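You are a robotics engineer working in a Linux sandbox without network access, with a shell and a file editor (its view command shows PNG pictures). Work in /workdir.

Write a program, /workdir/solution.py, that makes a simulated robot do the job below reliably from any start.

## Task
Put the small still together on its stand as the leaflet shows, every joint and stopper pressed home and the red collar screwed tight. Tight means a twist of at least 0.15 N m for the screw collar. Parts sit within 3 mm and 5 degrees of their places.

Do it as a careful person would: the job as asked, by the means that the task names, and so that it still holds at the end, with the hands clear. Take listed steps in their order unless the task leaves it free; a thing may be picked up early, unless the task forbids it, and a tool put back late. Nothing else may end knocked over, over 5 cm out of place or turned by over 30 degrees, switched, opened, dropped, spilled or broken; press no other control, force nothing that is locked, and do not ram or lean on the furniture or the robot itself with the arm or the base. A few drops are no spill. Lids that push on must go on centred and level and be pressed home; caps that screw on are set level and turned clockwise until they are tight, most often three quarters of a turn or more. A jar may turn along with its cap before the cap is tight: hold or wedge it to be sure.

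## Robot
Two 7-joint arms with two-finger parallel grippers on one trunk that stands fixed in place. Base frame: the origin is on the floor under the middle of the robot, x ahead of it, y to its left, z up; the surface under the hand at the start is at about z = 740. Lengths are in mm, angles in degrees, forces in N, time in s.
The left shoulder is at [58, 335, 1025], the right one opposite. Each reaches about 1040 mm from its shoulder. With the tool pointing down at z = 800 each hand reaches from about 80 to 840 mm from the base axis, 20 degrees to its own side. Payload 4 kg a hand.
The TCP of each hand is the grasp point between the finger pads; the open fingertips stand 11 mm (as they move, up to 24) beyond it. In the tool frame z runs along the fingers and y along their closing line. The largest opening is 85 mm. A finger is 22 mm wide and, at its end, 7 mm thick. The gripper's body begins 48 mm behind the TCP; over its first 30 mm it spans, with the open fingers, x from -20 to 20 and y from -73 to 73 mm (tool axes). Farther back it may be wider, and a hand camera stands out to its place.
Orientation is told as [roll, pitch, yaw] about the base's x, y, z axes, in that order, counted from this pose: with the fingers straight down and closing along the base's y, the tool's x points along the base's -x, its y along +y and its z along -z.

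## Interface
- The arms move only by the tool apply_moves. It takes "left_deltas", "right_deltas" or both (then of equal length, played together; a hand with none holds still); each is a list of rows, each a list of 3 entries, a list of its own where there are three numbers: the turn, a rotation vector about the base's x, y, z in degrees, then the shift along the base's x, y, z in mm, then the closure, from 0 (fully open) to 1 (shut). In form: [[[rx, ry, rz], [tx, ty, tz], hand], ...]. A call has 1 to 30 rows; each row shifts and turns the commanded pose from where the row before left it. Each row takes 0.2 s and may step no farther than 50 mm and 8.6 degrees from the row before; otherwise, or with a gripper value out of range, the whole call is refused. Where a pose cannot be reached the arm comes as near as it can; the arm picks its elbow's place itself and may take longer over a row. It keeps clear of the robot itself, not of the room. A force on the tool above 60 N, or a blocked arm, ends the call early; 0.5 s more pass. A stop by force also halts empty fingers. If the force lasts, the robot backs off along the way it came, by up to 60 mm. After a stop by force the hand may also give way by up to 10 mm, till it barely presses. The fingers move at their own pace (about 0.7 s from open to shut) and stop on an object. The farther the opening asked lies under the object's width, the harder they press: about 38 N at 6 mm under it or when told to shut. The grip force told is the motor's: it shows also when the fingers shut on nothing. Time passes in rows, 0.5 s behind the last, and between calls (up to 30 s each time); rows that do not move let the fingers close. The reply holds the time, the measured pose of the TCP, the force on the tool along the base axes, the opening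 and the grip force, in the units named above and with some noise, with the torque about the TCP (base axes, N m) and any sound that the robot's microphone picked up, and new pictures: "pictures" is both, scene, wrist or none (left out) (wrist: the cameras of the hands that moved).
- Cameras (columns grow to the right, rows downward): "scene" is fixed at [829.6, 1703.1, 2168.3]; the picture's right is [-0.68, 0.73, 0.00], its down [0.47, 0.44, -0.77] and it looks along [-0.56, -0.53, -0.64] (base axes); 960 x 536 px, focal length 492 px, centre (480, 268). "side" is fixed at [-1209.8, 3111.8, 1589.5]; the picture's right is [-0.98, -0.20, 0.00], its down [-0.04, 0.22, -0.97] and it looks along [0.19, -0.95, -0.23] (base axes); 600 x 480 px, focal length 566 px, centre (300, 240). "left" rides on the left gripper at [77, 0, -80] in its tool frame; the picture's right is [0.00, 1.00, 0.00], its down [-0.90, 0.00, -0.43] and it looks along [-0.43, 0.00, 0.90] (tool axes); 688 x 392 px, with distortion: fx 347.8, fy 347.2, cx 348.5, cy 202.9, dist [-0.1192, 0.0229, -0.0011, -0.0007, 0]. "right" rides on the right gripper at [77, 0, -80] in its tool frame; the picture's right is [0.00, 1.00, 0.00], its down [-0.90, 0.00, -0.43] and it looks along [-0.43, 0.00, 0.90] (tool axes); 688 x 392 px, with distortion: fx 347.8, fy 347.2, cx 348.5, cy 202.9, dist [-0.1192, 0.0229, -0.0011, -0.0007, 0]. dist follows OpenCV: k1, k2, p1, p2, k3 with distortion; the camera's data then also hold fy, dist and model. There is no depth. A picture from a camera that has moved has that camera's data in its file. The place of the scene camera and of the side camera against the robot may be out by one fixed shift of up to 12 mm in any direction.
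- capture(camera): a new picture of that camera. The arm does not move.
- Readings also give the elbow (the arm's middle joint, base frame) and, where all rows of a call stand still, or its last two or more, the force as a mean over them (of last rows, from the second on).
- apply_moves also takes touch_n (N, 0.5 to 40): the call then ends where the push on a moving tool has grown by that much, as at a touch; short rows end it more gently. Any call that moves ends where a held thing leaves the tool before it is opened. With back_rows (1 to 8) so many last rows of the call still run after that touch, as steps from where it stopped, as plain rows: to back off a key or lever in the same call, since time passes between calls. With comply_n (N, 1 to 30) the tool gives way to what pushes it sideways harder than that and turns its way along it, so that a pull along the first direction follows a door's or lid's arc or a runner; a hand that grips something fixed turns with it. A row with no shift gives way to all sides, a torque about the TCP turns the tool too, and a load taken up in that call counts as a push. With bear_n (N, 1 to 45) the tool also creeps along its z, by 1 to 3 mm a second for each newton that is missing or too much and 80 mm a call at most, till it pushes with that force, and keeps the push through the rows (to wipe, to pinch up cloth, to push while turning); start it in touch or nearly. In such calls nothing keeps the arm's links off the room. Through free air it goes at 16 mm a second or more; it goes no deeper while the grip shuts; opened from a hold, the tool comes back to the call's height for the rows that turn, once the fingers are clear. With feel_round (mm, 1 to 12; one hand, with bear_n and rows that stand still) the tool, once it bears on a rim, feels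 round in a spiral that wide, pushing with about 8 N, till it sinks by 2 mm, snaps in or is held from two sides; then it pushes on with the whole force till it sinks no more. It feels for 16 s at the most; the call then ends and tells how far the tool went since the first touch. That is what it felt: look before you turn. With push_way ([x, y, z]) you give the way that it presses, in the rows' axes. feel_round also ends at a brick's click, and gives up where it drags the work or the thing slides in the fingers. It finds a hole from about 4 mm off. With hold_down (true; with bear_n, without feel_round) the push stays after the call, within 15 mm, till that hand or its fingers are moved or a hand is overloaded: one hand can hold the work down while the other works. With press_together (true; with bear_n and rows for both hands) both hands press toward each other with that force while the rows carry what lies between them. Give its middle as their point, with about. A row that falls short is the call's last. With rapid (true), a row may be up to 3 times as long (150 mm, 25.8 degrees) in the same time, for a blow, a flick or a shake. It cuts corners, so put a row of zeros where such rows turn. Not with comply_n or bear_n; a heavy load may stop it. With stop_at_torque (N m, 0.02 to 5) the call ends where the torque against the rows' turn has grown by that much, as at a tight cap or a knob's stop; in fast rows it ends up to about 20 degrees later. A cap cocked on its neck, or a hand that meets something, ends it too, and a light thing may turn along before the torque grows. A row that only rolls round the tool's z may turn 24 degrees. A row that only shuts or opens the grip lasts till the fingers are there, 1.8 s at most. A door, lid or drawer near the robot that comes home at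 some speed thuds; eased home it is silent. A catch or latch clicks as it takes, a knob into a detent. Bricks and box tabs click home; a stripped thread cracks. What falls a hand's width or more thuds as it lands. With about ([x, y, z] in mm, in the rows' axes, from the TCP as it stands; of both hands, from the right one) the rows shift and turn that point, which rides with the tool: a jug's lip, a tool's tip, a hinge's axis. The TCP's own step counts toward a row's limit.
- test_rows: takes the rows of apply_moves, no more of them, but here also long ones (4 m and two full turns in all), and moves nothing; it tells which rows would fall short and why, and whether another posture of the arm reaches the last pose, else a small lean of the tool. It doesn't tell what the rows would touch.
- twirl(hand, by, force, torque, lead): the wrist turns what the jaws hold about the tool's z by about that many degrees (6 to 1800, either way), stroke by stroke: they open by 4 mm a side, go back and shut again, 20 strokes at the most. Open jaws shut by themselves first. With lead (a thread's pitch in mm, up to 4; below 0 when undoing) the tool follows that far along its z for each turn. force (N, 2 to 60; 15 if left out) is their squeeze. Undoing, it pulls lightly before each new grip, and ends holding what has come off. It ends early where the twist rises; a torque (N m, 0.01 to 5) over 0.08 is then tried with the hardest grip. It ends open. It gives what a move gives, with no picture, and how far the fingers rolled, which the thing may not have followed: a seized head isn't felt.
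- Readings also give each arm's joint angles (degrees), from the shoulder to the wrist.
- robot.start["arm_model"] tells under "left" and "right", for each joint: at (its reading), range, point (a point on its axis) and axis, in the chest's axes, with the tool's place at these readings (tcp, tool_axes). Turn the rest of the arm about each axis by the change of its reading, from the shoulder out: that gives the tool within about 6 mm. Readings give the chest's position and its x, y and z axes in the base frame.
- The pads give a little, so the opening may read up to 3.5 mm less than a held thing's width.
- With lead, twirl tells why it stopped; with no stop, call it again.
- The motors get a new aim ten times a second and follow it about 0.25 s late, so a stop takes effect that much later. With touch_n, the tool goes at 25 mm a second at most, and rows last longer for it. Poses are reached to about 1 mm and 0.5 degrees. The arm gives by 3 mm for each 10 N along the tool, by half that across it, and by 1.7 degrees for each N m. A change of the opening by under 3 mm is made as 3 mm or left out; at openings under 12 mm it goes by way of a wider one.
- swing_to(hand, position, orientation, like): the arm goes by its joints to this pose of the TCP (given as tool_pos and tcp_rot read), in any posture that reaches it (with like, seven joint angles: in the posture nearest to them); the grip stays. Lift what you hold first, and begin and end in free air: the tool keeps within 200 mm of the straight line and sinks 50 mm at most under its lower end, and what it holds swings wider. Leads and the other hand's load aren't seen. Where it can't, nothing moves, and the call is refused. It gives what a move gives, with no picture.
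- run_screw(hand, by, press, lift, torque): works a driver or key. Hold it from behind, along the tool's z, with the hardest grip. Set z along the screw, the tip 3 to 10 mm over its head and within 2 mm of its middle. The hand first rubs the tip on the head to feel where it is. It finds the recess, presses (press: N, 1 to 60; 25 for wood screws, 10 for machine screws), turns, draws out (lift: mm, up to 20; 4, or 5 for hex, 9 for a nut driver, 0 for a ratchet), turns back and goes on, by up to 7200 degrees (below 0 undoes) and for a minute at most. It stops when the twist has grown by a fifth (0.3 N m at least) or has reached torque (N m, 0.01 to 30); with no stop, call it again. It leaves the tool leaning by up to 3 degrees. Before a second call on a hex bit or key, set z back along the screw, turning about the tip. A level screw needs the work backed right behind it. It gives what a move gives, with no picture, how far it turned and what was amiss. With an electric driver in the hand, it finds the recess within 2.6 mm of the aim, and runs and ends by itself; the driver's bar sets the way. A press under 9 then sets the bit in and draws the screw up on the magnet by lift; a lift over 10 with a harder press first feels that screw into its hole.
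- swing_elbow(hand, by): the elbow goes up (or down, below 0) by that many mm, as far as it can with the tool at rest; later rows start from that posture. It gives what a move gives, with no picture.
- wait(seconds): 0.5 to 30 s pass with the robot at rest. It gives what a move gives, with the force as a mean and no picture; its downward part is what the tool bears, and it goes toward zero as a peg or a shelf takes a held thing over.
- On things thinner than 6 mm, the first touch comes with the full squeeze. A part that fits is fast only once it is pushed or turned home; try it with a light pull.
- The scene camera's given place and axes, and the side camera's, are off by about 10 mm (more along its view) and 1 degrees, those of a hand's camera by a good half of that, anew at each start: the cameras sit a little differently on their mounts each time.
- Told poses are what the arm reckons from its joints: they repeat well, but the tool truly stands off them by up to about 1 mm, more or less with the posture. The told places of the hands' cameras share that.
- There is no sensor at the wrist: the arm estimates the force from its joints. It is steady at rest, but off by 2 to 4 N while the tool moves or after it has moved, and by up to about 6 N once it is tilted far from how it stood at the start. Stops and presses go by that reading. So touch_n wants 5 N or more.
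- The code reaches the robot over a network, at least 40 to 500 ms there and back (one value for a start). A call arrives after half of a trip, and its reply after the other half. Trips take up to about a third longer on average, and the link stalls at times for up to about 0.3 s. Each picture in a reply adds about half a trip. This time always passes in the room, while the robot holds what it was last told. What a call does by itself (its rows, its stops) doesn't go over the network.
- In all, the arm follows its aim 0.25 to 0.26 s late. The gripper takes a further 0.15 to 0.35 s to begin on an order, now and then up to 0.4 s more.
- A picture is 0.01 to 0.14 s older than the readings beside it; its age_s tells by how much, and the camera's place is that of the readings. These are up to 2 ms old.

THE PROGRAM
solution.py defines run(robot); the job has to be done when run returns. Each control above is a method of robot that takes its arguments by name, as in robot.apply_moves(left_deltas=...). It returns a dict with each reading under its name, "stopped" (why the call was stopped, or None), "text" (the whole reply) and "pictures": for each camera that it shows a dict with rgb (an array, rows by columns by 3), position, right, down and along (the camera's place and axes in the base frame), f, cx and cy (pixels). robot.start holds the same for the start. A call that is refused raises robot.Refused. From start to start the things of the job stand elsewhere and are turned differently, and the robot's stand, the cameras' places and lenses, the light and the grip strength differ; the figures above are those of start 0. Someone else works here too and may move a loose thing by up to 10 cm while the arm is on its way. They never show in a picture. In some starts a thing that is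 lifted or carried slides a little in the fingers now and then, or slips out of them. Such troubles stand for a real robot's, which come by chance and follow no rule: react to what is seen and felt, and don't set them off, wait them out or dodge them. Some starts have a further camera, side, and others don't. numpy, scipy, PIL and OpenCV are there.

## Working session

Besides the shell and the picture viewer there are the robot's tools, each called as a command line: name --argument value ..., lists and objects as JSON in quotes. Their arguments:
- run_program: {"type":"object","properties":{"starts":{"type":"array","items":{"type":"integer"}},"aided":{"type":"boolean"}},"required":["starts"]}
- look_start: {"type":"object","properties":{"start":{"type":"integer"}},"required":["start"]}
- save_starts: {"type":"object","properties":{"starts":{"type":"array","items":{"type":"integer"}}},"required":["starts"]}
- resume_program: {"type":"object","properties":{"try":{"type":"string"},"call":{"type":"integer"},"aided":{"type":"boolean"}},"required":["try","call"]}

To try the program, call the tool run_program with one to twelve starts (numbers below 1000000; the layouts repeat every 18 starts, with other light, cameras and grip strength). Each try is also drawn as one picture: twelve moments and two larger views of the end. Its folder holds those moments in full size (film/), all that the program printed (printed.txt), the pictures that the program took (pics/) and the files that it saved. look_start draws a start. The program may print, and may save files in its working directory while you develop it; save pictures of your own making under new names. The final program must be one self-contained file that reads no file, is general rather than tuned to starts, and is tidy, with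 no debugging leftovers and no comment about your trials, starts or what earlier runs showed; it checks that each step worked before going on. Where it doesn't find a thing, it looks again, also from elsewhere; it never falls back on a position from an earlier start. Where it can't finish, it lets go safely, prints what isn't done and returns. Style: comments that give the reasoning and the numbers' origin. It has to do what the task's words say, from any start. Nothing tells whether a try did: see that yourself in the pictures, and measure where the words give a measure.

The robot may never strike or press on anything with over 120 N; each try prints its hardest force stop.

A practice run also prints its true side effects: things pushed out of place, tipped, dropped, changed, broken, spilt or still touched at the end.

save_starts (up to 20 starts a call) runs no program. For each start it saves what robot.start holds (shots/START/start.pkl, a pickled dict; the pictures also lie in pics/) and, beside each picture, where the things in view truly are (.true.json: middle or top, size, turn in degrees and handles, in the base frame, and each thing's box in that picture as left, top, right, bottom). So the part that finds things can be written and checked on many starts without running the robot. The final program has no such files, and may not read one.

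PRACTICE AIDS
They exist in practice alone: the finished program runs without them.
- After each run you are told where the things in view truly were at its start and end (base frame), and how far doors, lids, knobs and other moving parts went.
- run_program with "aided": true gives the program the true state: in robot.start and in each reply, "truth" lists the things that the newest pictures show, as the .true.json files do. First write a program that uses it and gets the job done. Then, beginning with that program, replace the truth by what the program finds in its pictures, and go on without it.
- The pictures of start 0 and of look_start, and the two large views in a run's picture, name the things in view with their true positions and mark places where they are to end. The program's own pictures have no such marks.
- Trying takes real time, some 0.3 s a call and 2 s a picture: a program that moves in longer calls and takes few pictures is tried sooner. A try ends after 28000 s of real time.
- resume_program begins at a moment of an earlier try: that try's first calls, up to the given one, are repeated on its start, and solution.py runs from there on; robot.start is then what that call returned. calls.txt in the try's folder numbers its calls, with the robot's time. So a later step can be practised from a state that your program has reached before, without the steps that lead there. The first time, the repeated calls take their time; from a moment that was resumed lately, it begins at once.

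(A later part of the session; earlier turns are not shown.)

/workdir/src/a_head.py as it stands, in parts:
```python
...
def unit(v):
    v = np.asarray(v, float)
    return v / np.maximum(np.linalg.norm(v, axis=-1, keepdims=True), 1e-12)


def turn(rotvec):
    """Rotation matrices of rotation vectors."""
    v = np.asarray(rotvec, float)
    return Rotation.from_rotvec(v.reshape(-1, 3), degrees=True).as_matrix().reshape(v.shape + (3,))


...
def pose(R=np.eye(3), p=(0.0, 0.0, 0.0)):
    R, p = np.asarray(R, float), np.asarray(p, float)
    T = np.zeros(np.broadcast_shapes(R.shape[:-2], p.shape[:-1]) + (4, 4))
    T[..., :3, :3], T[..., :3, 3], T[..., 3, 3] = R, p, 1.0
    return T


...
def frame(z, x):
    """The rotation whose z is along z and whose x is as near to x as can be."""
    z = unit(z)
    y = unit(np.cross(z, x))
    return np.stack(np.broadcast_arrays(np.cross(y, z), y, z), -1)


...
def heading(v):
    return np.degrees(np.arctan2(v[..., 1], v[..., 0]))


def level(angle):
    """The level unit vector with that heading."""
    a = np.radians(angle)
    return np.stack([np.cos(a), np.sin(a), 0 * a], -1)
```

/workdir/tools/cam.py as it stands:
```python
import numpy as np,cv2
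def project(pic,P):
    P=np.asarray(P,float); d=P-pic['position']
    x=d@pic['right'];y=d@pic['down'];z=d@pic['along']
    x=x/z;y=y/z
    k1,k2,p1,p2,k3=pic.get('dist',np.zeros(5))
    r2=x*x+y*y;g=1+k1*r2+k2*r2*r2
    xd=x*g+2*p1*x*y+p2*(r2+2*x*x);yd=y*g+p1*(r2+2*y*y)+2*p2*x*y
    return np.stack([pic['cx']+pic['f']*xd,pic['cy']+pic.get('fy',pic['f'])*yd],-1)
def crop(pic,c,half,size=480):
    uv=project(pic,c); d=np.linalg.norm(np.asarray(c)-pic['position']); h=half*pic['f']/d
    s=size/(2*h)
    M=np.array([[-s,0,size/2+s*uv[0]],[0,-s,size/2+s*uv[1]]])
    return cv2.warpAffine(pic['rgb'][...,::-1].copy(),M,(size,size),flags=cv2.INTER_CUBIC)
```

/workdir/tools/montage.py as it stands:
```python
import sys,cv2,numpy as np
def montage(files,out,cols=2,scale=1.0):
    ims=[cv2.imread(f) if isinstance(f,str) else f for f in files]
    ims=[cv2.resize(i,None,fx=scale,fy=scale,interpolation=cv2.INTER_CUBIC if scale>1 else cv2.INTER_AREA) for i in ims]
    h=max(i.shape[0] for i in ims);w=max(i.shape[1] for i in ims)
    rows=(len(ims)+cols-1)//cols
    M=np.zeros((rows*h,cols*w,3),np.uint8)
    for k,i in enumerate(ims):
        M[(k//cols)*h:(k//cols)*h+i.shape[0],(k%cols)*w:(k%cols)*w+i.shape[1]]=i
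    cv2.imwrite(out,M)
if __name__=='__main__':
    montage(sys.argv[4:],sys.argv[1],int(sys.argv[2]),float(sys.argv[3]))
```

run_program --starts '[1,2,3,4,6,7,8,9,10,11,12,13]' --aided true

```text
start 1: the program ran to its end; ended at 164 s after 77 calls; force stops 0; side effects: none; picture: runs/006_start1/film.png
truly, at the start (base frame, mm): heating block middle [613.0, 579.0, 760.0], turned -149.0 degrees; boiling flask middle [480.0, 345.0, 781.0], turned 82.0 degrees; copper gauze roll middle [681.0, 293.0, 788.0], turned -92.0 degrees; lagging sleeve middle [465.0, 196.0, 772.0], turned -40.0 degrees; cork mat middle [520.0, -166.0, 744.0], turned -37.0 degrees; cooling block middle [505.0, -28.0, 759.0], turned 15.0 degrees; graduated receiver middle [703.0, -63.0, 774.0], turned -144.0 degrees; sealing bush middle [629.0, -227.0, 773.0], turned -92.0 degrees; stem thermometer middle [626.0, -327.0, 796.0], turned -92.0 degrees; fractionating column middle [806.0, 400.0, 755.0], turned -77.0 degrees; vent adaptor middle [756.0, -171.0, 751.0], turned -137.0 degrees; coil condenser middle [657.0, -456.0, 753.0], turned -118.0 degrees; drying tube middle [526.0, -372.0, 751.0], turned 16.0 degrees; vent plug middle [533.0, -190.0, 757.0], turned -109.0 degrees; still bridge middle [465.0, 497.0, 752.0], turned 16.0 degrees; screw collar middle [627.0, -277.0, 777.0], turned -92.0 degrees
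truly, at the end (base frame, mm): heating block middle [613.0, 579.0, 760.0], turned -149.0 degrees; boiling flask middle [480.0, 345.0, 781.0], turned 82.0 degrees; copper gauze roll middle [681.0, 293.0, 788.0], turned -92.0 degrees; lagging sleeve middle [465.0, 196.0, 772.0], turned -40.0 degrees; cork mat middle [520.0, -166.0, 744.0], turned -37.0 degrees; cooling block middle [505.0, -28.0, 759.0], turned 15.0 degrees; graduated receiver middle [703.0, -63.0, 774.0], turned -144.0 degrees; sealing bush middle [629.0, -227.0, 773.0], turned -92.0 degrees; stem thermometer middle [626.0, -327.0, 796.0], turned -92.0 degrees; fractionating column middle [806.0, 400.0, 755.0], turned -77.0 degrees; vent adaptor middle [756.0, -171.0, 751.0], turned -137.0 degrees; coil condenser middle [657.0, -456.0, 753.0], turned -118.0 degrees; drying tube middle [526.0, -372.0, 751.0], turned 16.0 degrees; vent plug middle [533.0, -190.0, 757.0], turned -109.0 degrees; still bridge middle [465.0, 497.0, 752.0], turned 16.0 degrees; screw collar middle [627.0, -277.0, 777.0], turned -92.0 degrees
begin 1798278222.41093
end 1798278401.7190654

start 2: the program ran to its end; ended at 164 s after 76 calls; force stops 0; side effects: none; picture: runs/006_start2/film.png
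truly, at the start (base frame, mm): heating block middle [354.0, 195.0, 760.0], turned 7.0 degrees; boiling flask middle [722.0, 237.0, 781.0], turned -114.0 degrees; copper gauze roll middle [626.0, 313.0, 788.0], turned -85.0 degrees; lagging sleeve middle [492.0, 445.0, 772.0], turned 140.0 degrees; cork mat middle [415.0, -121.0, 744.0], turned 146.0 degrees; cooling block middle [439.0, -2.0, 759.0], turned 50.0 degrees; graduated receiver middle [834.0, -290.0, 774.0], turned 176.0 degrees; sealing bush middle [632.0, -274.0, 773.0], turned -93.0 degrees; stem thermometer middle [627.0, -374.0, 796.0], turned -93.0 degrees; fractionating column middle [542.0, 324.0, 755.0], turned 81.0 degrees; vent adaptor middle [652.0, -74.0, 751.0], turned 145.0 degrees; coil condenser middle [386.0, -281.0, 753.0], turned -104.0 degrees; drying tube middle [561.0, -390.0, 751.0], turned -71.0 degrees; vent plug middle [612.0, 30.0, 749.0], turned -18.0 degrees; still bridge middle [332.0, 314.0, 752.0], turned -169.0 degrees; screw collar middle [629.0, -324.0, 777.0], turned -93.0 degrees
truly, at the end (base frame, mm): heating block middle [354.0, 195.0, 760.0], turned 7.0 degrees; boiling flask middle [722.0, 237.0, 781.0], turned -114.0 degrees; copper gauze roll middle [626.0, 313.0, 788.0], turned -85.0 degrees; lagging sleeve middle [492.0, 445.0, 772.0], turned 140.0 degrees; cork mat middle [415.0, -121.0, 744.0], turned 146.0 degrees; cooling block middle [439.0, -2.0, 759.0], turned 50.0 degrees; graduated receiver middle [834.0, -290.0, 774.0], turned 176.0 degrees; sealing bush middle [632.0, -274.0, 773.0], turned -93.0 degrees; stem thermometer middle [627.0, -374.0, 796.0], turned -93.0 degrees; fractionating column middle [542.0, 324.0, 755.0], turned 81.0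 degrees; vent adaptor middle [652.0, -74.0, 751.0], turned 145.0 degrees; coil condenser middle [386.0, -281.0, 753.0], turned -104.0 degrees; drying tube middle [561.0, -390.0, 751.0], turned -71.0 degrees; vent plug middle [612.0, 30.0, 749.0], turned -18.0 degrees; still bridge middle [332.0, 314.0, 752.0], turned -169.0 degrees; screw collar middle [629.0, -324.0, 777.0], turned -93.0 degrees
begin 1798278190.9362586
end 1798278370.5738642

start 3: the program ran to its end; ended at 163 s after 77 calls; force stops 0; side effects: none; picture: runs/006_start3/film.png
truly, at the start (base frame, mm): heating block middle [458.0, 127.0, 760.0], turned 80.0 degrees; boiling flask middle [488.0, 243.0, 781.0], turned 94.0 degrees; copper gauze roll middle [655.0, 257.0, 788.0], turned -90.0 degrees; lagging sleeve middle [583.0, 105.0, 772.0], turned -85.0 degrees; cork mat middle [781.0, -581.0, 744.0], turned 11.0 degrees; cooling block middle [449.0, -509.0, 759.0], turned -69.0 degrees; graduated receiver middle [573.0, -423.0, 774.0], turned -127.0 degrees; sealing bush middle [650.0, -376.0, 773.0], turned -94.0 degrees; stem thermometer middle [643.0, -476.0, 796.0], turned -94.0 degrees; fractionating column middle [713.0, 420.0, 755.0], turned -23.0 degrees; vent adaptor middle [618.0, -578.0, 751.0], turned 65.0 degrees; coil condenser middle [384.0, -161.0, 753.0], turned 100.0 degrees; drying tube middle [614.0, -156.0, 751.0], turned -112.0 degrees; vent plug middle [581.0, -329.0, 749.0], turned -66.0 degrees; still bridge middle [803.0, 232.0, 752.0], turned -108.0 degrees; screw collar middle [646.0, -426.0, 777.0], turned -94.0 degrees
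truly, at the end (base frame, mm): heating block middle [458.0, 127.0, 760.0], turned 80.0 degrees; boiling flask middle [488.0, 243.0, 781.0], turned 94.0 degrees; copper gauze roll middle [655.0, 257.0, 788.0], turned -90.0 degrees; lagging sleeve middle [583.0, 105.0, 772.0], turned -85.0 degrees; cork mat middle [781.0, -581.0, 744.0], turned 11.0 degrees; cooling block middle [449.0, -509.0, 759.0], turned -69.0 degrees; graduated receiver middle [573.0, -423.0, 774.0], turned -127.0 degrees; sealing bush middle [650.0, -376.0, 773.0], turned -94.0 degrees; stem thermometer middle [643.0, -476.0, 796.0], turned -94.0 degrees; fractionating column middle [713.0, 420.0, 755.0], turned -23.0 degrees; vent adaptor middle [618.0, -578.0, 751.0], turned 65.0 degrees; coil condenser middle [384.0, -161.0, 753.0], turned 100.0 degrees; drying tube middle [614.0, -156.0, 751.0], turned -112.0 degrees; vent plug middle [581.0, -329.0, 749.0], turned -66.0 degrees; still bridge middle [803.0, 232.0, 752.0], turned -108.0 degrees; screw collar middle [646.0, -426.0, 777.0], turned -94.0 degrees
begin 1798278188.608757
end 1798278371.18446

start 4: the program ran to its end; ended at 159 s after 77 calls; force stops 0; side effects: none; picture: runs/006_start4/film.png
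truly, at the start (base frame, mm): heating block middle [387.0, 31.0, 760.0], turned -123.0 degrees; boiling flask middle [465.0, 537.0, 781.0], turned -180.0 degrees; copper gauze roll middle [677.0, 380.0, 788.0], turned -92.0 degrees; lagging sleeve middle [678.0, 571.0, 772.0], turned 132.0 degrees; cork mat middle [486.0, -349.0, 744.0], turned 73.0 degrees; cooling block middle [695.0, 11.0, 759.0], turned 13.0 degrees; graduated receiver middle [687.0, -419.0, 774.0], turned -130.0 degrees; sealing bush middle [627.0, -206.0, 773.0], turned -92.0 degrees; stem thermometer middle [624.0, -306.0, 796.0], turned -92.0 degrees; fractionating column middle [526.0, 459.0, 755.0], turned -177.0 degrees; vent adaptor middle [668.0, 118.0, 751.0], turned -137.0 degrees; coil condenser middle [733.0, -194.0, 794.0], turned 133.0 degrees; drying tube middle [531.0, -216.0, 751.0], turned 4.0 degrees; vent plug middle [617.0, 41.0, 749.0], turned 137.0 degrees; still bridge middle [409.0, 164.0, 752.0], turned 167.0 degrees; screw collar middle [625.0, -256.0, 777.0], turned -92.0 degrees
truly, at the end (base frame, mm): heating block middle [387.0, 31.0, 760.0], turned -123.0 degrees; boiling flask middle [465.0, 537.0, 781.0], turned -180.0 degrees; copper gauze roll middle [677.0, 380.0, 788.0], turned -92.0 degrees; lagging sleeve middle [678.0, 571.0, 772.0], turned 132.0 degrees; cork mat middle [486.0, -349.0, 744.0], turned 73.0 degrees; cooling block middle [695.0, 11.0, 759.0], turned 13.0 degrees; graduated receiver middle [687.0, -419.0, 774.0], turned -130.0 degrees; sealing bush middle [627.0, -206.0, 773.0], turned -92.0 degrees; stem thermometer middle [624.0, -306.0, 796.0], turned -92.0 degrees; fractionating column middle [526.0, 459.0, 755.0], turned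 -177.0 degrees; vent adaptor middle [668.0, 118.0, 751.0], turned -137.0 degrees; coil condenser middle [733.0, -194.0, 794.0], turned 133.0 degrees; drying tube middle [531.0, -216.0, 751.0], turned 4.0 degrees; vent plug middle [617.0, 41.0, 749.0], turned 137.0 degrees; still bridge middle [409.0, 164.0, 752.0], turned 167.0 degrees; screw collar middle [625.0, -256.0, 777.0], turned -92.0 degrees
begin 1798278259.8831887
end 1798278427.5294867

start 6: the program ran to its end; ended at 155 s after 78 calls; force stops 0; side effects: none; picture: runs/006_start6/film.png
truly, at the start (base frame, mm): heating block middle [435.0, 56.0, 760.0], turned -132.0 degrees; boiling flask middle [513.0, 307.0, 781.0], turned 18.0 degrees; copper gauze roll middle [700.0, 372.0, 788.0], turned -80.0 degrees; lagging sleeve middle [806.0, 398.0, 772.0], turned 159.0 degrees; cork mat middle [519.0, -190.0, 744.0], turned 59.0 degrees; cooling block middle [433.0, -52.0, 759.0], turned -12.0 degrees; graduated receiver middle [478.0, -416.0, 774.0], turned 100.0 degrees; sealing bush middle [681.0, -199.0, 773.0], turned -84.0 degrees; stem thermometer middle [691.0, -298.0, 796.0], turned -84.0 degrees; fractionating column middle [649.0, 220.0, 755.0], turned -57.0 degrees; vent adaptor middle [633.0, -439.0, 751.0], turned -138.0 degrees; coil condenser middle [462.0, -274.0, 753.0], turned 143.0 degrees; drying tube middle [460.0, -176.0, 751.0], turned 39.0 degrees; vent plug middle [659.0, 3.0, 749.0], turned -165.0 degrees; still bridge middle [430.0, 189.0, 752.0], turned 148.0 degrees; screw collar middle [686.0, -248.0, 777.0], turned -84.0 degrees
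truly, at the end (base frame, mm): heating block middle [435.0, 56.0, 760.0], turned -132.0 degrees; boiling flask middle [513.0, 307.0, 781.0], turned 18.0 degrees; copper gauze roll middle [700.0, 372.0, 788.0], turned -80.0 degrees; lagging sleeve middle [806.0, 398.0, 772.0], turned 159.0 degrees; cork mat middle [519.0, -190.0, 744.0], turned 59.0 degrees; cooling block middle [433.0, -52.0, 759.0], turned -12.0 degrees; graduated receiver middle [478.0, -416.0, 774.0], turned 100.0 degrees; sealing bush middle [681.0, -199.0, 773.0], turned -84.0 degrees; stem thermometer middle [691.0, -298.0, 796.0], turned -84.0 degrees; fractionating column middle [649.0, 220.0, 755.0], turned -57.0 degrees; vent adaptor middle [633.0, -439.0, 751.0], turned -138.0 degrees; coil condenser middle [462.0, -274.0, 753.0], turned 143.0 degrees; drying tube middle [460.0, -176.0, 751.0], turned 39.0 degrees; vent plug middle [659.0, 3.0, 749.0], turned -165.0 degrees; still bridge middle [430.0, 189.0, 752.0], turned 148.0 degrees; screw collar middle [686.0, -248.0, 777.0], turned -84.0 degrees
begin 1798278258.6932116
end 1798278428.2012784

start 7: the program ran to its end; ended at 156 s after 77 calls; force stops 0; side effects: none; picture: runs/006_start7/film.png
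truly, at the start (base frame, mm): heating block middle [739.0, 146.0, 760.0], turned 57.0 degrees; boiling flask middle [568.0, 511.0, 781.0], turned 12.0 degrees; copper gauze roll middle [747.0, 431.0, 788.0], turned -98.0 degrees; lagging sleeve middle [517.0, 146.0, 772.0], turned -7.0 degrees; cork mat middle [412.0, -215.0, 744.0], turned 58.0 degrees; cooling block middle [439.0, -378.0, 759.0], turned -12.0 degrees; graduated receiver middle [582.0, -161.0, 774.0], turned 36.0 degrees; sealing bush middle [672.0, -249.0, 773.0], turned -93.0 degrees; stem thermometer middle [667.0, -348.0, 796.0], turned -93.0 degrees; fractionating column middle [597.0, 350.0, 755.0], turned -138.0 degrees; vent adaptor middle [513.0, -79.0, 751.0], turned 85.0 degrees; coil condenser middle [881.0, -243.0, 753.0], turned -124.0 degrees; drying tube middle [499.0, -349.0, 751.0], turned 45.0 degrees; vent plug middle [512.0, -11.0, 749.0], turned -19.0 degrees; still bridge middle [727.0, -3.0, 752.0], turned -105.0 degrees; screw collar middle [669.0, -298.0, 777.0], turned -93.0 degrees
truly, at the end (base frame, mm): heating block middle [739.0, 146.0, 760.0], turned 57.0 degrees; boiling flask middle [568.0, 511.0, 781.0], turned 12.0 degrees; copper gauze roll middle [747.0, 431.0, 788.0], turned -98.0 degrees; lagging sleeve middle [517.0, 146.0, 772.0], turned -7.0 degrees; cork mat middle [412.0, -215.0, 744.0], turned 58.0 degrees; cooling block middle [439.0, -378.0, 759.0], turned -12.0 degrees; graduated receiver middle [582.0, -161.0, 774.0], turned 36.0 degrees; sealing bush middle [672.0, -249.0, 773.0], turned -93.0 degrees; stem thermometer middle [667.0, -348.0, 796.0], turned -93.0 degrees; fractionating column middle [597.0, 350.0, 755.0], turned -138.0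 degrees; vent adaptor middle [513.0, -79.0, 751.0], turned 85.0 degrees; coil condenser middle [881.0, -243.0, 753.0], turned -124.0 degrees; drying tube middle [499.0, -349.0, 751.0], turned 45.0 degrees; vent plug middle [512.0, -11.0, 749.0], turned -19.0 degrees; still bridge middle [727.0, -3.0, 752.0], turned -105.0 degrees; screw collar middle [669.0, -298.0, 777.0], turned -93.0 degrees
begin 1798278188.438232
end 1798278362.5416093

start 8: the program ran to its end; ended at 170 s after 76 calls; force stops 0; side effects: none; picture: runs/006_start8/film.png
truly, at the start (base frame, mm): heating block middle [460.0, -107.0, 760.0], turned -153.0 degrees; boiling flask middle [732.0, 297.0, 781.0], turned -15.0 degrees; copper gauze roll middle [630.0, 375.0, 788.0], turned -89.0 degrees; lagging sleeve middle [499.0, 426.0, 772.0], turned -96.0 degrees; cork mat middle [405.0, -276.0, 744.0], turned -23.0 degrees; cooling block middle [823.0, -440.0, 759.0], turned -80.0 degrees; graduated receiver middle [672.0, -451.0, 774.0], turned -113.0 degrees; sealing bush middle [602.0, -277.0, 773.0], turned -90.0 degrees; stem thermometer middle [602.0, -377.0, 796.0], turned -90.0 degrees; fractionating column middle [803.0, 355.0, 755.0], turned -92.0 degrees; vent adaptor middle [510.0, -448.0, 751.0], turned -107.0 degrees; coil condenser middle [555.0, -197.0, 794.0], turned 80.0 degrees; drying tube middle [625.0, -91.0, 751.0], turned -115.0 degrees; vent plug middle [402.0, -297.0, 757.0], turned 79.0 degrees; still bridge middle [455.0, 137.0, 752.0], turned -120.0 degrees; screw collar middle [602.0, -327.0, 777.0], turned -90.0 degrees
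truly, at the end (base frame, mm): heating block middle [460.0, -107.0, 760.0], turned -153.0 degrees; boiling flask middle [732.0, 297.0, 781.0], turned -15.0 degrees; copper gauze roll middle [630.0, 375.0, 788.0], turned -89.0 degrees; lagging sleeve middle [499.0, 426.0, 772.0], turned -96.0 degrees; cork mat middle [405.0, -276.0, 744.0], turned -23.0 degrees; cooling block middle [823.0, -440.0, 759.0], turned -80.0 degrees; graduated receiver middle [672.0, -451.0, 774.0], turned -113.0 degrees; sealing bush middle [602.0, -277.0, 773.0], turned -90.0 degrees; stem thermometer middle [602.0, -377.0, 796.0], turned -90.0 degrees; fractionating column middle [803.0, 355.0, 755.0], turned -92.0 degrees; vent adaptor middle [510.0, -448.0, 751.0], turned -107.0 degrees; coil condenser middle [555.0, -197.0, 794.0], turned 80.0 degrees; drying tube middle [625.0, -91.0, 751.0], turned -115.0 degrees; vent plug middle [402.0, -297.0, 757.0], turned 79.0 degrees; still bridge middle [455.0, 137.0, 752.0], turned -120.0 degrees; screw collar middle [602.0, -327.0, 777.0], turned -90.0 degrees
begin 1798278261.89229
end 1798278437.6054401

start 9: the program ran to its end; ended at 156 s after 77 calls; force stops 0; side effects: none; picture: runs/006_start9/film.png
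truly, at the start (base frame, mm): heating block middle [468.0, 146.0, 760.0], turned -39.0 degrees; boiling flask middle [554.0, 156.0, 781.0], turned 75.0 degrees; copper gauze roll middle [725.0, 324.0, 788.0], turned -94.0 degrees; lagging sleeve middle [668.0, 466.0, 772.0], turned -169.0 degrees; cork mat middle [545.0, -301.0, 744.0], turned 98.0 degrees; cooling block middle [451.0, -47.0, 759.0], turned 42.0 degrees; graduated receiver middle [431.0, -290.0, 774.0], turned -69.0 degrees; sealing bush middle [669.0, -332.0, 773.0], turned -90.0 degrees; stem thermometer middle [669.0, -432.0, 796.0], turned -90.0 degrees; fractionating column middle [426.0, 328.0, 755.0], turned 8.0 degrees; vent adaptor middle [647.0, -149.0, 770.0], turned -125.0 degrees; coil condenser middle [764.0, -130.0, 753.0], turned 6.0 degrees; drying tube middle [496.0, -297.0, 751.0], turned -111.0 degrees; vent plug middle [509.0, -15.0, 749.0], turned -101.0 degrees; still bridge middle [718.0, 63.0, 752.0], turned 1.0 degrees; screw collar middle [669.0, -382.0, 777.0], turned -90.0 degrees
truly, at the end (base frame, mm): heating block middle [468.0, 146.0, 760.0], turned -39.0 degrees; boiling flask middle [554.0, 156.0, 781.0], turned 75.0 degrees; copper gauze roll middle [725.0, 324.0, 788.0], turned -94.0 degrees; lagging sleeve middle [668.0, 466.0, 772.0], turned -169.0 degrees; cork mat middle [545.0, -301.0, 744.0], turned 98.0 degrees; cooling block middle [451.0, -47.0, 759.0], turned 42.0 degrees; graduated receiver middle [431.0, -290.0, 774.0], turned -69.0 degrees; sealing bush middle [669.0, -332.0, 773.0], turned -90.0 degrees; stem thermometer middle [669.0, -432.0, 796.0], turned -90.0 degrees; fractionating column middle [426.0, 328.0, 755.0], turned 8.0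 degrees; vent adaptor middle [647.0, -149.0, 770.0], turned -125.0 degrees; coil condenser middle [764.0, -130.0, 753.0], turned 6.0 degrees; drying tube middle [496.0, -297.0, 751.0], turned -111.0 degrees; vent plug middle [509.0, -15.0, 749.0], turned -101.0 degrees; still bridge middle [718.0, 63.0, 752.0], turned 1.0 degrees; screw collar middle [669.0, -382.0, 777.0], turned -90.0 degrees
begin 1798278223.322701
end 1798278396.4843006

start 10: the program ran to its end; ended at 151 s after 77 calls; force stops 0; side effects: none; picture: runs/006_start10/film.png
truly, at the start (base frame, mm): heating block middle [438.0, 26.0, 760.0], turned -103.0 degrees; boiling flask middle [663.0, -51.0, 781.0], turned -174.0 degrees; copper gauze roll middle [716.0, 336.0, 788.0], turned -93.0 degrees; lagging sleeve middle [439.0, 120.0, 772.0], turned 65.0 degrees; cork mat middle [803.0, -362.0, 744.0], turned 35.0 degrees; cooling block middle [395.0, -92.0, 759.0], turned -163.0 degrees; graduated receiver middle [460.0, -487.0, 774.0], turned 169.0 degrees; sealing bush middle [589.0, -279.0, 773.0], turned -82.0 degrees; stem thermometer middle [603.0, -378.0, 796.0], turned -82.0 degrees; fractionating column middle [670.0, 477.0, 755.0], turned -167.0 degrees; vent adaptor middle [742.0, -245.0, 760.0], turned 76.0 degrees; coil condenser middle [421.0, -209.0, 753.0], turned 97.0 degrees; drying tube middle [476.0, -437.0, 751.0], turned -5.0 degrees; vent plug middle [675.0, -477.0, 749.0], turned 74.0 degrees; still bridge middle [625.0, 165.0, 752.0], turned -41.0 degrees; screw collar middle [596.0, -329.0, 777.0], turned -82.0 degrees
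truly, at the end (base frame, mm): heating block middle [438.0, 26.0, 760.0], turned -103.0 degrees; boiling flask middle [663.0, -51.0, 781.0], turned -174.0 degrees; copper gauze roll middle [716.0, 336.0, 788.0], turned -93.0 degrees; lagging sleeve middle [439.0, 120.0, 772.0], turned 65.0 degrees; cork mat middle [803.0, -362.0, 744.0], turned 35.0 degrees; cooling block middle [395.0, -92.0, 759.0], turned -163.0 degrees; graduated receiver middle [460.0, -487.0, 774.0], turned 169.0 degrees; sealing bush middle [589.0, -279.0, 773.0], turned -82.0 degrees; stem thermometer middle [603.0, -378.0, 796.0], turned -82.0 degrees; fractionating column middle [670.0, 477.0, 755.0], turned -167.0 degrees; vent adaptor middle [742.0, -245.0, 760.0], turned 76.0 degrees; coil condenser middle [421.0, -209.0, 753.0], turned 97.0 degrees; drying tube middle [476.0, -437.0, 751.0], turned -5.0 degrees; vent plug middle [675.0, -477.0, 749.0], turned 74.0 degrees; still bridge middle [625.0, 165.0, 752.0], turned -41.0 degrees; screw collar middle [596.0, -329.0, 777.0], turned -82.0 degrees
begin 1798278223.335542
end 1798278401.873185

start 11: the program ran to its end; ended at 156 s after 76 calls; force stops 0; side effects: none; picture: runs/006_start11/film.png
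truly, at the start (base frame, mm): heating block middle [502.0, -45.0, 760.0], turned 27.0 degrees; boiling flask middle [502.0, 88.0, 781.0], turned -63.0 degrees; copper gauze roll middle [718.0, 286.0, 788.0], turned -88.0 degrees; lagging sleeve middle [488.0, 333.0, 772.0], turned -40.0 degrees; cork mat middle [379.0, -83.0, 744.0], turned -172.0 degrees; cooling block middle [512.0, -273.0, 759.0], turned 178.0 degrees; graduated receiver middle [589.0, -416.0, 774.0], turned 66.0 degrees; sealing bush middle [693.0, -342.0, 773.0], turned -85.0 degrees; stem thermometer middle [701.0, -442.0, 796.0], turned -85.0 degrees; fractionating column middle [766.0, 438.0, 755.0], turned -17.0 degrees; vent adaptor middle [745.0, -66.0, 751.0], turned -105.0 degrees; coil condenser middle [686.0, -176.0, 753.0], turned -62.0 degrees; drying tube middle [768.0, -163.0, 751.0], turned 130.0 degrees; vent plug middle [661.0, -398.0, 749.0], turned 178.0 degrees; still bridge middle [594.0, 278.0, 752.0], turned 89.0 degrees; screw collar middle [697.0, -392.0, 777.0], turned -85.0 degrees
truly, at the end (base frame, mm): heating block middle [502.0, -45.0, 760.0], turned 27.0 degrees; boiling flask middle [502.0, 88.0, 781.0], turned -63.0 degrees; copper gauze roll middle [718.0, 286.0, 788.0], turned -88.0 degrees; lagging sleeve middle [488.0, 333.0, 772.0], turned -40.0 degrees; cork mat middle [379.0, -83.0, 744.0], turned -172.0 degrees; cooling block middle [512.0, -273.0, 759.0], turned 178.0 degrees; graduated receiver middle [589.0, -416.0, 774.0], turned 66.0 degrees; sealing bush middle [693.0, -342.0, 773.0], turned -85.0 degrees; stem thermometer middle [701.0, -442.0, 796.0], turned -85.0 degrees; fractionating column middle [766.0, 438.0, 755.0], turned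 -17.0 degrees; vent adaptor middle [745.0, -66.0, 751.0], turned -105.0 degrees; coil condenser middle [686.0, -176.0, 753.0], turned -62.0 degrees; drying tube middle [768.0, -163.0, 751.0], turned 130.0 degrees; vent plug middle [661.0, -398.0, 749.0], turned 178.0 degrees; still bridge middle [594.0, 278.0, 752.0], turned 89.0 degrees; screw collar middle [697.0, -392.0, 777.0], turned -85.0 degrees
begin 1798278258.1516314
end 1798278427.9680948

start 12: the program ran to its end; ended at 155 s after 75 calls; force stops 0; side effects: none; picture: runs/006_start12/film.png
truly, at the start (base frame, mm): heating block middle [736.0, 47.0, 760.0], turned -170.0 degrees; boiling flask middle [626.0, 184.0, 781.0], turned 4.0 degrees; copper gauze roll middle [718.0, 314.0, 788.0], turned -82.0 degrees; lagging sleeve middle [371.0, 109.0, 772.0], turned -156.0 degrees; cork mat middle [674.0, -79.0, 744.0], turned 75.0 degrees; cooling block middle [431.0, -238.0, 759.0], turned -56.0 degrees; graduated receiver middle [890.0, -291.0, 774.0], turned -44.0 degrees; sealing bush middle [681.0, -340.0, 773.0], turned -91.0 degrees; stem thermometer middle [679.0, -440.0, 796.0], turned -91.0 degrees; fractionating column middle [390.0, 297.0, 755.0], turned -81.0 degrees; vent adaptor middle [368.0, -396.0, 751.0], turned -118.0 degrees; coil condenser middle [563.0, -488.0, 753.0], turned -85.0 degrees; drying tube middle [571.0, -222.0, 751.0], turned 106.0 degrees; vent plug middle [560.0, -347.0, 749.0], turned -63.0 degrees; still bridge middle [514.0, 426.0, 752.0], turned 68.0 degrees; screw collar middle [680.0, -390.0, 777.0], turned -91.0 degrees
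truly, at the end (base frame, mm): heating block middle [736.0, 47.0, 760.0], turned -170.0 degrees; boiling flask middle [626.0, 184.0, 781.0], turned 4.0 degrees; copper gauze roll middle [718.0, 314.0, 788.0], turned -82.0 degrees; lagging sleeve middle [371.0, 109.0, 772.0], turned -156.0 degrees; cork mat middle [674.0, -79.0, 744.0], turned 75.0 degrees; cooling block middle [431.0, -238.0, 759.0], turned -56.0 degrees; graduated receiver middle [890.0, -291.0, 774.0], turned -44.0 degrees; sealing bush middle [681.0, -340.0, 773.0], turned -91.0 degrees; stem thermometer middle [679.0, -440.0, 796.0], turned -91.0 degrees; fractionating column middle [390.0, 297.0, 755.0], turned -81.0 degrees; vent adaptor middle [368.0, -396.0, 751.0], turned -118.0 degrees; coil condenser middle [563.0, -488.0, 753.0], turned -85.0 degrees; drying tube middle [571.0, -222.0, 751.0], turned 106.0 degrees; vent plug middle [560.0, -347.0, 749.0], turned -63.0 degrees; still bridge middle [514.0, 426.0, 752.0], turned 68.0 degrees; screw collar middle [680.0, -390.0, 777.0], turned -91.0 degrees
begin 1798278190.185549
end 1798278365.2526622

start 13: the program ran to its end; ended at 151 s after 76 calls; force stops 0; side effects: none; picture: runs/006_start13/film.png
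truly, at the start (base frame, mm): heating block middle [746.0, 248.0, 760.0], turned -111.0 degrees; boiling flask middle [419.0, 6.0, 781.0], turned 52.0 degrees; copper gauze roll middle [655.0, 257.0, 788.0], turned -90.0 degrees; lagging sleeve middle [602.0, 408.0, 772.0], turned 143.0 degrees; cork mat middle [524.0, -432.0, 744.0], turned 90.0 degrees; cooling block middle [499.0, -549.0, 759.0], turned -51.0 degrees; graduated receiver middle [440.0, -288.0, 774.0], turned 107.0 degrees; sealing bush middle [625.0, -383.0, 773.0], turned -90.0 degrees; stem thermometer middle [625.0, -483.0, 796.0], turned -90.0 degrees; fractionating column middle [699.0, 14.0, 755.0], turned -136.0 degrees; vent adaptor middle [611.0, -573.0, 751.0], turned 6.0 degrees; coil condenser middle [609.0, -202.0, 794.0], turned -24.0 degrees; drying tube middle [756.0, -331.0, 751.0], turned 80.0 degrees; vent plug middle [642.0, -85.0, 749.0], turned 36.0 degrees; still bridge middle [483.0, 361.0, 752.0], turned 73.0 degrees; screw collar middle [625.0, -433.0, 777.0], turned -90.0 degrees
truly, at the end (base frame, mm): heating block middle [746.0, 248.0, 760.0], turned -111.0 degrees; boiling flask middle [419.0, 6.0, 781.0], turned 52.0 degrees; copper gauze roll middle [655.0, 257.0, 788.0], turned -90.0 degrees; lagging sleeve middle [602.0, 408.0, 772.0], turned 143.0 degrees; cork mat middle [524.0, -432.0, 744.0], turned 90.0 degrees; cooling block middle [499.0, -549.0, 759.0], turned -51.0 degrees; graduated receiver middle [440.0, -288.0, 774.0], turned 107.0 degrees; sealing bush middle [625.0, -383.0, 773.0], turned -90.0 degrees; stem thermometer middle [625.0, -483.0, 796.0], turned -90.0 degrees; fractionating column middle [699.0, 14.0, 755.0], turned -136.0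 degrees; vent adaptor middle [611.0, -573.0, 751.0], turned 6.0 degrees; coil condenser middle [609.0, -202.0, 794.0], turned -24.0 degrees; drying tube middle [756.0, -331.0, 751.0], turned 80.0 degrees; vent plug middle [642.0, -85.0, 749.0], turned 36.0 degrees; still bridge middle [483.0, 361.0, 752.0], turned 73.0 degrees; screw collar middle [625.0, -433.0, 777.0], turned -90.0 degrees
begin 1798278226.043321
end 1798278402.2448456
```

```bash
cd /workdir; for f in runs/006*/printed.txt; do echo $f $(cut -c1-17 $f); done; du -sh runs; df -h . | tail -1
```

```text
runs/006_start1/printed.txt begin 1798278222. end 1798278401.71
runs/006_start10/printed.txt begin 1798278223. end 1798278401.87
runs/006_start11/printed.txt begin 1798278258. end 1798278427.96
runs/006_start12/printed.txt begin 1798278190. end 1798278365.25
runs/006_start13/printed.txt begin 1798278226. end 1798278402.24
runs/006_start2/printed.txt begin 1798278190. end 1798278370.57
runs/006_start3/printed.txt begin 1798278188. end 1798278371.18
runs/006_start4/printed.txt begin 1798278259. end 1798278427.52
runs/006_start6/printed.txt begin 1798278258. end 1798278428.20
runs/006_start7/printed.txt begin 1798278188. end 1798278362.54
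runs/006_start8/printed.txt begin 1798278261. end 1798278437.60
runs/006_start9/printed.txt begin 1798278223. end 1798278396.48
639M	runs
/dev/vda        252G  2.1G   80G   3% /
```

```bash
cd /workdir; cat > tools/ba.py <<'EOF'
"""offline reference calibration by SIFT bundle adjustment"""
import sys,pickle,numpy as np,cv2,glob
sys.path.insert(0,'/workdir/src')
from a_head import *
from scipy.optimize import least_squares
def camT(p): return pose(frame(p['along'],p['right']),p['position'])
def Kmat(p): return np.array([[p['f'],0,p['cx']],[0,p['fy'],p['cy']],[0,0,1]])
def rays(p,uv): 
    return cv2.undistortPointsIter(uv.reshape(-1,1,2).astype(float),Kmat(p),np.array(p['dist']),None,None,(3,30,1e-9)).reshape(-1,2)
def calibrate(log,free_k=False):
    sift=cv2.SIFT_create(1200,contrastThreshold=0.012)
    F=[]
    for l in log:
        g=cv2.cvtColor(l['pic']['rgb'],cv2.COLOR_RGB2GRAY)
        m=np.full(g.shape,255,np.uint8);m[250:,:270]=0;m[250:,430:]=0
        if l['gap']<80: m[230:]=0
        k,d=sift.detectAndCompute(g,m)
        F.append((rays(l['pic'],np.array([a.pt for a in k])-0.25),d))
    C=np.array([camT(l['pic']) for l in log]);side=np.array([l['side']=='right' for l in log],int)
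    M=[]
    bf=cv2.BFMatcher()
    for i in range(len(log)):
        for j in range(i):
            if np.linalg.norm(C[i,:3,3]-C[j,:3,3])>420 or np.linalg.norm(C[i,:3,3]-C[j,:3,3])<30: continue
            for a,b in bf.knnMatch(F[i][1],F[j][1],k=2):
                if a.distance<0.7*b.distance: M.append((i,j,*F[i][0][a.queryIdx],*F[j][0][a.trainIdx]))
    M=np.array(M);I=M[:,0].astype(int);J=M[:,1].astype(int)
    n=len(log)
    def cams(x):
        D=pose(turn(x[:12].reshape(2,6)[:,:3]),x[:12].reshape(2,6)[:,3:])
        e=x[15:].reshape(n,6)
        return C@D[side]@pose(turn(e[:,:3]),e[:,3:]),D
    def geo(x,k):
        c,_=cams(x)
        def ray(uv):
            uv=uv*(1+x[12])*(1+x[13]*np.sum(uv**2,1,keepdims=True))
            return unit(np.c_[uv,np.ones(len(uv))])
        a=np.einsum('nij,nj->ni',c[I[k],:3,:3],ray(M[k,2:4]));b=np.einsum('nij,nj->ni',c[J[k],:3,:3],ray(M[k,4:6]))
        t=c[J[k],:3,3]-c[I[k],:3,3];nn=np.cross(a,b);s=np.linalg.norm(nn,axis=1)
        da=np.sum(np.cross(t,b)*nn,1)/s**2
        return np.sum(t*nn,1)/s,c[I[k],:3,3]+a*da[:,None],da
    x=np.zeros(15+6*n);k=np.arange(len(M))
    for thr in (20,4,1.5):
        e,P,da=geo(x,np.arange(len(M)));k=np.where((np.abs(e)<thr)&(P[:,2]>715)&(P[:,2]<1020)&(da>50))[0]
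        def res(x):
            e,P,da=geo(x,k);r=e/(np.abs(da)/348)/0.5
            r=r/np.sqrt(np.sqrt(1+r*r))
            return np.r_[r,x[:12]/np.tile([.5,.5,.5,4,4,4],2),x[12:15]/(0.02 if free_k else 1e-5),(x[15:].reshape(n,6)/[.05,.05,.05,.4,.4,.4]).ravel()]
        x=least_squares(res,x,max_nfev=6).x
    e,P,da=geo(x,k)
    return x,cams(x),len(k),np.median(np.abs(e)),np.median(P[P[:,2]<750,2])
if __name__=='__main__':
    np.set_printoptions(precision=2,suppress=True,linewidth=150)
    out={}
    for f in sorted(glob.glob('/workdir/runs/00[56]*/log.pkl')):
        s=int(f.split('start')[1].split('/')[0])
        log,T=pickle.load(open(f,'rb'))
        x,(c,D),n,e,z=calibrate(log,True)
        print(s,x[:6],x[6:12],x[12:14]*100,n,round(e,2),round(z,1),x[15:].reshape(-1,6).std(0),flush=True)
        out[s]=(D,c)
    pickle.dump(out,open('/workdir/tmp/cal.pkl','wb'))
EOF
time python3 tools/ba.py
```

```text
0 [ 0.52 -0.04  0.12  0.31  0.54 -3.02] [-0.44  0.04 -0.2  -6.12  2.3  -5.78] [-0.39 -0.02] 3200 0.24 741.9 [0.03 0.04 0.02 0.3  0.31 0.23]
5 [ 0.21  0.08 -0.25 -3.15 -0.25 -9.47] [-0.69 -0.11 -0.29  2.45  1.88 -6.08] [-0.05 -0.13] 2763 0.28 742.0 [0.03 0.03 0.02 0.28 0.38 0.28]
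1 [-0.3  -0.07 -0.1  -1.86 -2.2  -2.35] [-0.11 -0.04  0.1   5.37  4.62 -8.74] [-0.35  0.03] 2580 0.3 743.6 [0.05 0.05 0.02 0.37 0.46 0.3 ]
10 [ 0.38  0.01  0.25 -4.09 -1.54 -0.65] [ 0.37  0.26 -0.2   2.63 -3.26 -4.75] [-0.71  0.03] 2779 0.27 742.2 [0.04 0.06 0.03 0.27 0.21 0.4 ]
11 [-0.2   0.01 -0.44  1.37  3.35 -7.27] [-0.45  0.79 -0.24  2.47 -3.44 10.76] [-0.5   0.02] 2372 0.29 741.8 [0.02 0.02 0.02 0.22 0.18 0.26]
12 [-0.34  0.6   0.34 -7.49 -1.97 -3.8 ] [ 0.62 -0.37  0.42  5.54 -2.57  0.95] [-0.3   0.04] 3337 0.25 740.8 [0.01 0.05 0.03 0.39 0.2  0.45]
13 [-0.27  0.34 -0.09  3.62 -1.1  -4.03] [0.36 0.4  0.24 2.41 0.45 0.71] [-0.33  0.02] 2589 0.29 741.2 [0.03 0.03 0.02 0.24 0.29 0.31]
2 [ 0.17  0.01  0.9   2.66  5.42 -1.16] [-0.34 -0.26  0.23  5.85  1.02 -9.56] [-0.52 -0.  ] 3492 0.28 743.5 [0.03 0.03 0.02 0.21 0.28 0.28]
3 [ 0.07  0.01 -0.06 -1.2  -7.42 -4.82] [-0.44 -0.42 -0.1  -0.27  2.36  2.51] [-0.17 -0.08] 3293 0.23 741.5 [0.02 0.02 0.02 0.27 0.22 0.22]
4 [ 0.19 -0.    0.15  2.33 -1.47 -7.93] [ 0.38 -0.37  0.83 -2.67  0.9   2.03] [-0.31 -0.14] 2878 0.22 742.6 [0.02 0.02 0.03 0.19 0.15 0.18]
6 [ 0.21 -0.19 -0.58 -0.02  2.99 -2.19] [ 0.27  0.33 -0.39 -7.06 -5.52 -7.14] [-0.76  0.01] 2910 0.29 742.5 [0.03 0.03 0.02 0.16 0.17 0.28]
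7 [-0.16 -0.08 -0.23 -3.66  0.64  3.1 ] [ -0.12   0.58  -0.28  -1.47  -3.18 -10.  ] [-0.22 -0.02] 3879 0.27 742.4 [0.03 0.03 0.03 0.33 0.24 0.24]
8 [-0.09 -0.13  1.15  3.3   0.8   5.45] [ 0.16 -0.    0.52 -1.71 -2.07 -1.24] [-0.15 -0.03] 3303 0.22 742.1 [0.05 0.06 0.02 0.3  0.4  0.28]
9 [-0.46 -0.51  0.21 -2.28 -3.02 -4.04] [-0.43 -0.03 -0.   -6.79  2.01  6.87] [-0.59  0.05] 2653 0.27 741.7 [0.02 0.03 0.02 0.2  0.22 0.22]
real	2m31.488s
user	3m29.580s
sys	0m4.652s
```

```bash
cd /workdir; cat > tools/rect.py <<'EOF'
import sys,pickle,numpy as np,cv2
sys.path.insert(0,'/workdir/src');sys.path.insert(0,'/workdir/tools')
from a_head import *
from cam import project
from montage import montage
def fixed(pic,D,k=-0.003):
    C=pose(frame(pic['along'],pic['right']),pic['position'])@D
    p=dict(pic);p.update(position=C[:3,3],right=C[:3,0],down=C[:3,1],along=C[:3,2],f=pic['f']/(1+k),fy=pic['fy']/(1+k));return p
def rect(pic,o,eu,ev,ur,vr,s=6,gain=1.2):
    U,V=np.meshgrid(np.arange(ur[0],ur[1],1/s),np.arange(vr[1],vr[0],-1/s))
    uv=project(pic,np.asarray(o,float)+U[...,None]*eu+V[...,None]*ev).astype(np.float32)
    im=cv2.remap(pic['rgb'][...,::-1].copy(),uv[...,0],uv[...,1],cv2.INTER_CUBIC)
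    im=np.clip(im*gain,0,255).astype(np.uint8);g=im.copy()
    for u in range(-300,300,10):
        x=int(round((u-ur[0])*s));cv2.line(g,(x,0),(x,im.shape[0]),(0,255,255),1);cv2.putText(im,str(u),(x+1,10),0,0.35,(0,255,255))
        y=int(round((vr[1]-u)*s));cv2.line(g,(0,y),(im.shape[1],y),(0,255,255),1);cv2.putText(im,str(u),(0,y-1),0,0.35,(0,255,255))
    return cv2.addWeighted(im,0.8,g,0.2,0)
EOF
python3 - <<'EOF'
import sys;sys.path.insert(0,'/workdir/tools')
from rect import *
log,T=pickle.load(open('/workdir/runs/004_start0/log.pkl','rb'))
D=pickle.load(open('/workdir/tmp/cal.pkl','rb'))[0][0]
P=lambda i:fixed(log[i]['pic'],D[int(log[i]['side']=='right')])
def lying(n,i,ur,vr,s,z=None,dy=0):
    c=np.array(T[n]['centre']);c[2]=z or c[2];a=T[n]['yaw']+dy
    return rect(P(i),c,level(a),level(a+90),ur,vr,s)
ims=[lying('fractionating column',11,(-85,85),(-22,22),8),lying('coil condenser',46,(-65,65),(-25,25),8,756,90),lying('still bridge',17,(-85,85),(-48,48),8)]
W=max(i.shape[1] for i in ims)
cv2.imwrite('/workdir/tmp/m1.png',np.vstack([np.pad(i,((0,4),(0,W-i.shape[1]),(0,0))) for i in ims]))
EOF
```

```text
(no output)
```

View /workdir/tmp/m1.png

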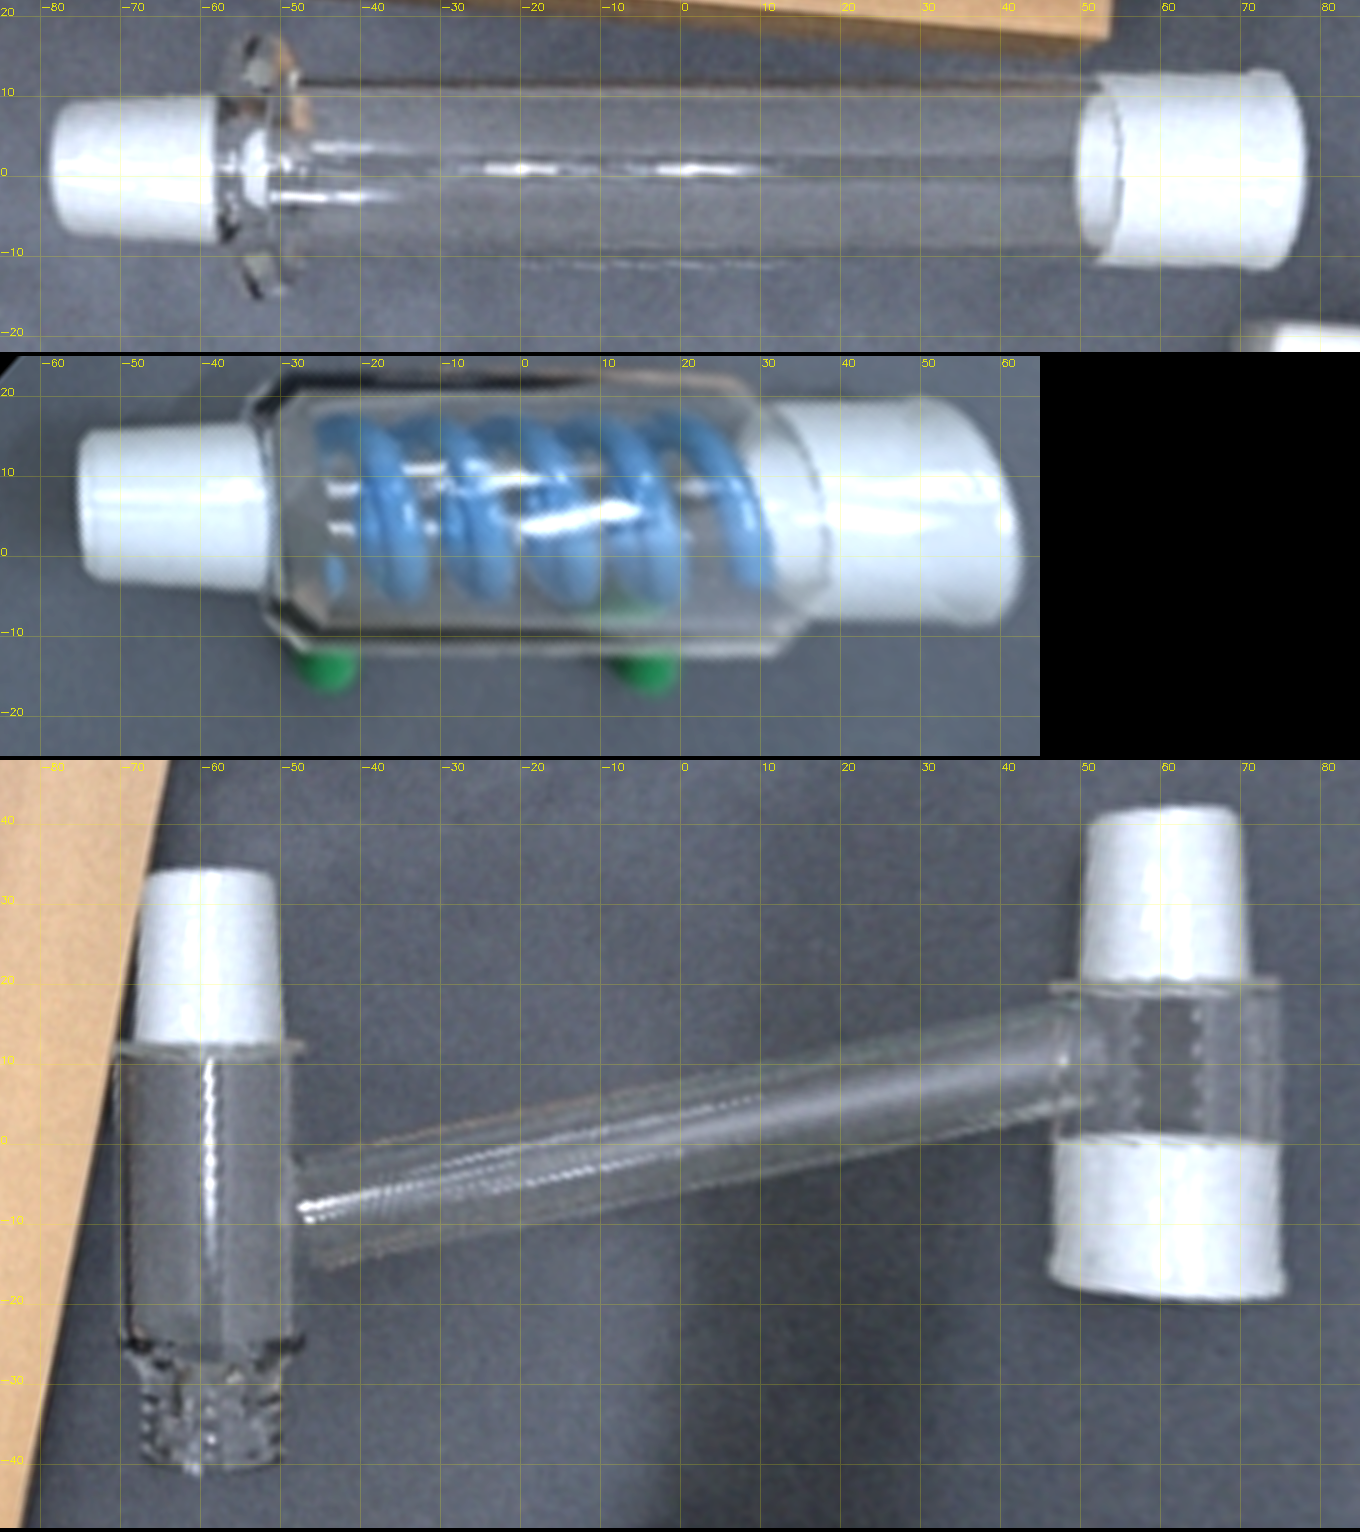

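```bash
cd /workdir; python3 - <<'EOF'
import sys;sys.path.insert(0,'/workdir/tools')
from rect import *
log,T=pickle.load(open('/workdir/runs/004_start0/log.pkl','rb'))
D=pickle.load(open('/workdir/tmp/cal.pkl','rb'))[0][0]
P=lambda i:fixed(log[i]['pic'],D[int(log[i]['side']=='right')])
def lying(n,i,ur,vr,s,z=None,dy=0):
    c=np.array(T[n]['centre']);c[2]=z or c[2];a=T[n]['yaw']+dy
    return rect(P(i),c,level(a),level(a+90),ur,vr,s)
def upright(n,i,ur,vr,s,a=None):
    c=np.array(T[n]['centre']);c[2]=740;p=P(i);a=heading(c-p['position'])-90 if a is None else a
    return rect(p,c,level(a),Z,ur,vr,s)
def row(ims):
    H=max(i.shape[0] for i in ims);return np.hstack([np.pad(i,((0,H-i.shape[0]),(0,4),(0,0))) for i in ims])
def col(ims):
    W=max(i.shape[1] for i in ims);return np.vstack([np.pad(i,((0,4),(0,W-i.shape[1]),(0,0))) for i in ims])
r1=row([lying('drying tube',49,(-45,45),(-20,20),8,None,90),lying('vent plug',32,(-20,20),(-20,20),8),lying('joint stopper',35,(-22,22),(-20,20),8)])
r2=row([upright('vent adaptor',28,(-45,45),(-10,85),5,8),upright('boiling flask',9,(-28,28),(-15,100),5),upright('graduated receiver',39,(-22,22),(-15,85),5),upright('stem thermometer',57,(-15,15),(10,120),5),upright('screw collar',54,(-18,18),(10,65),5)])
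r3=row([rect(P(23),[560,50,764],-Y,X,(-150,150),(-65,65),4.5)])
cv2.imwrite('/workdir/tmp/m1.png',col([r1,r2,r3]))
EOF
```

```text
Traceback (most recent call last):
  File "<stdin>", line 16, in <module>
  File "<stdin>", line 7, in lying
KeyError: 'yaw'
```

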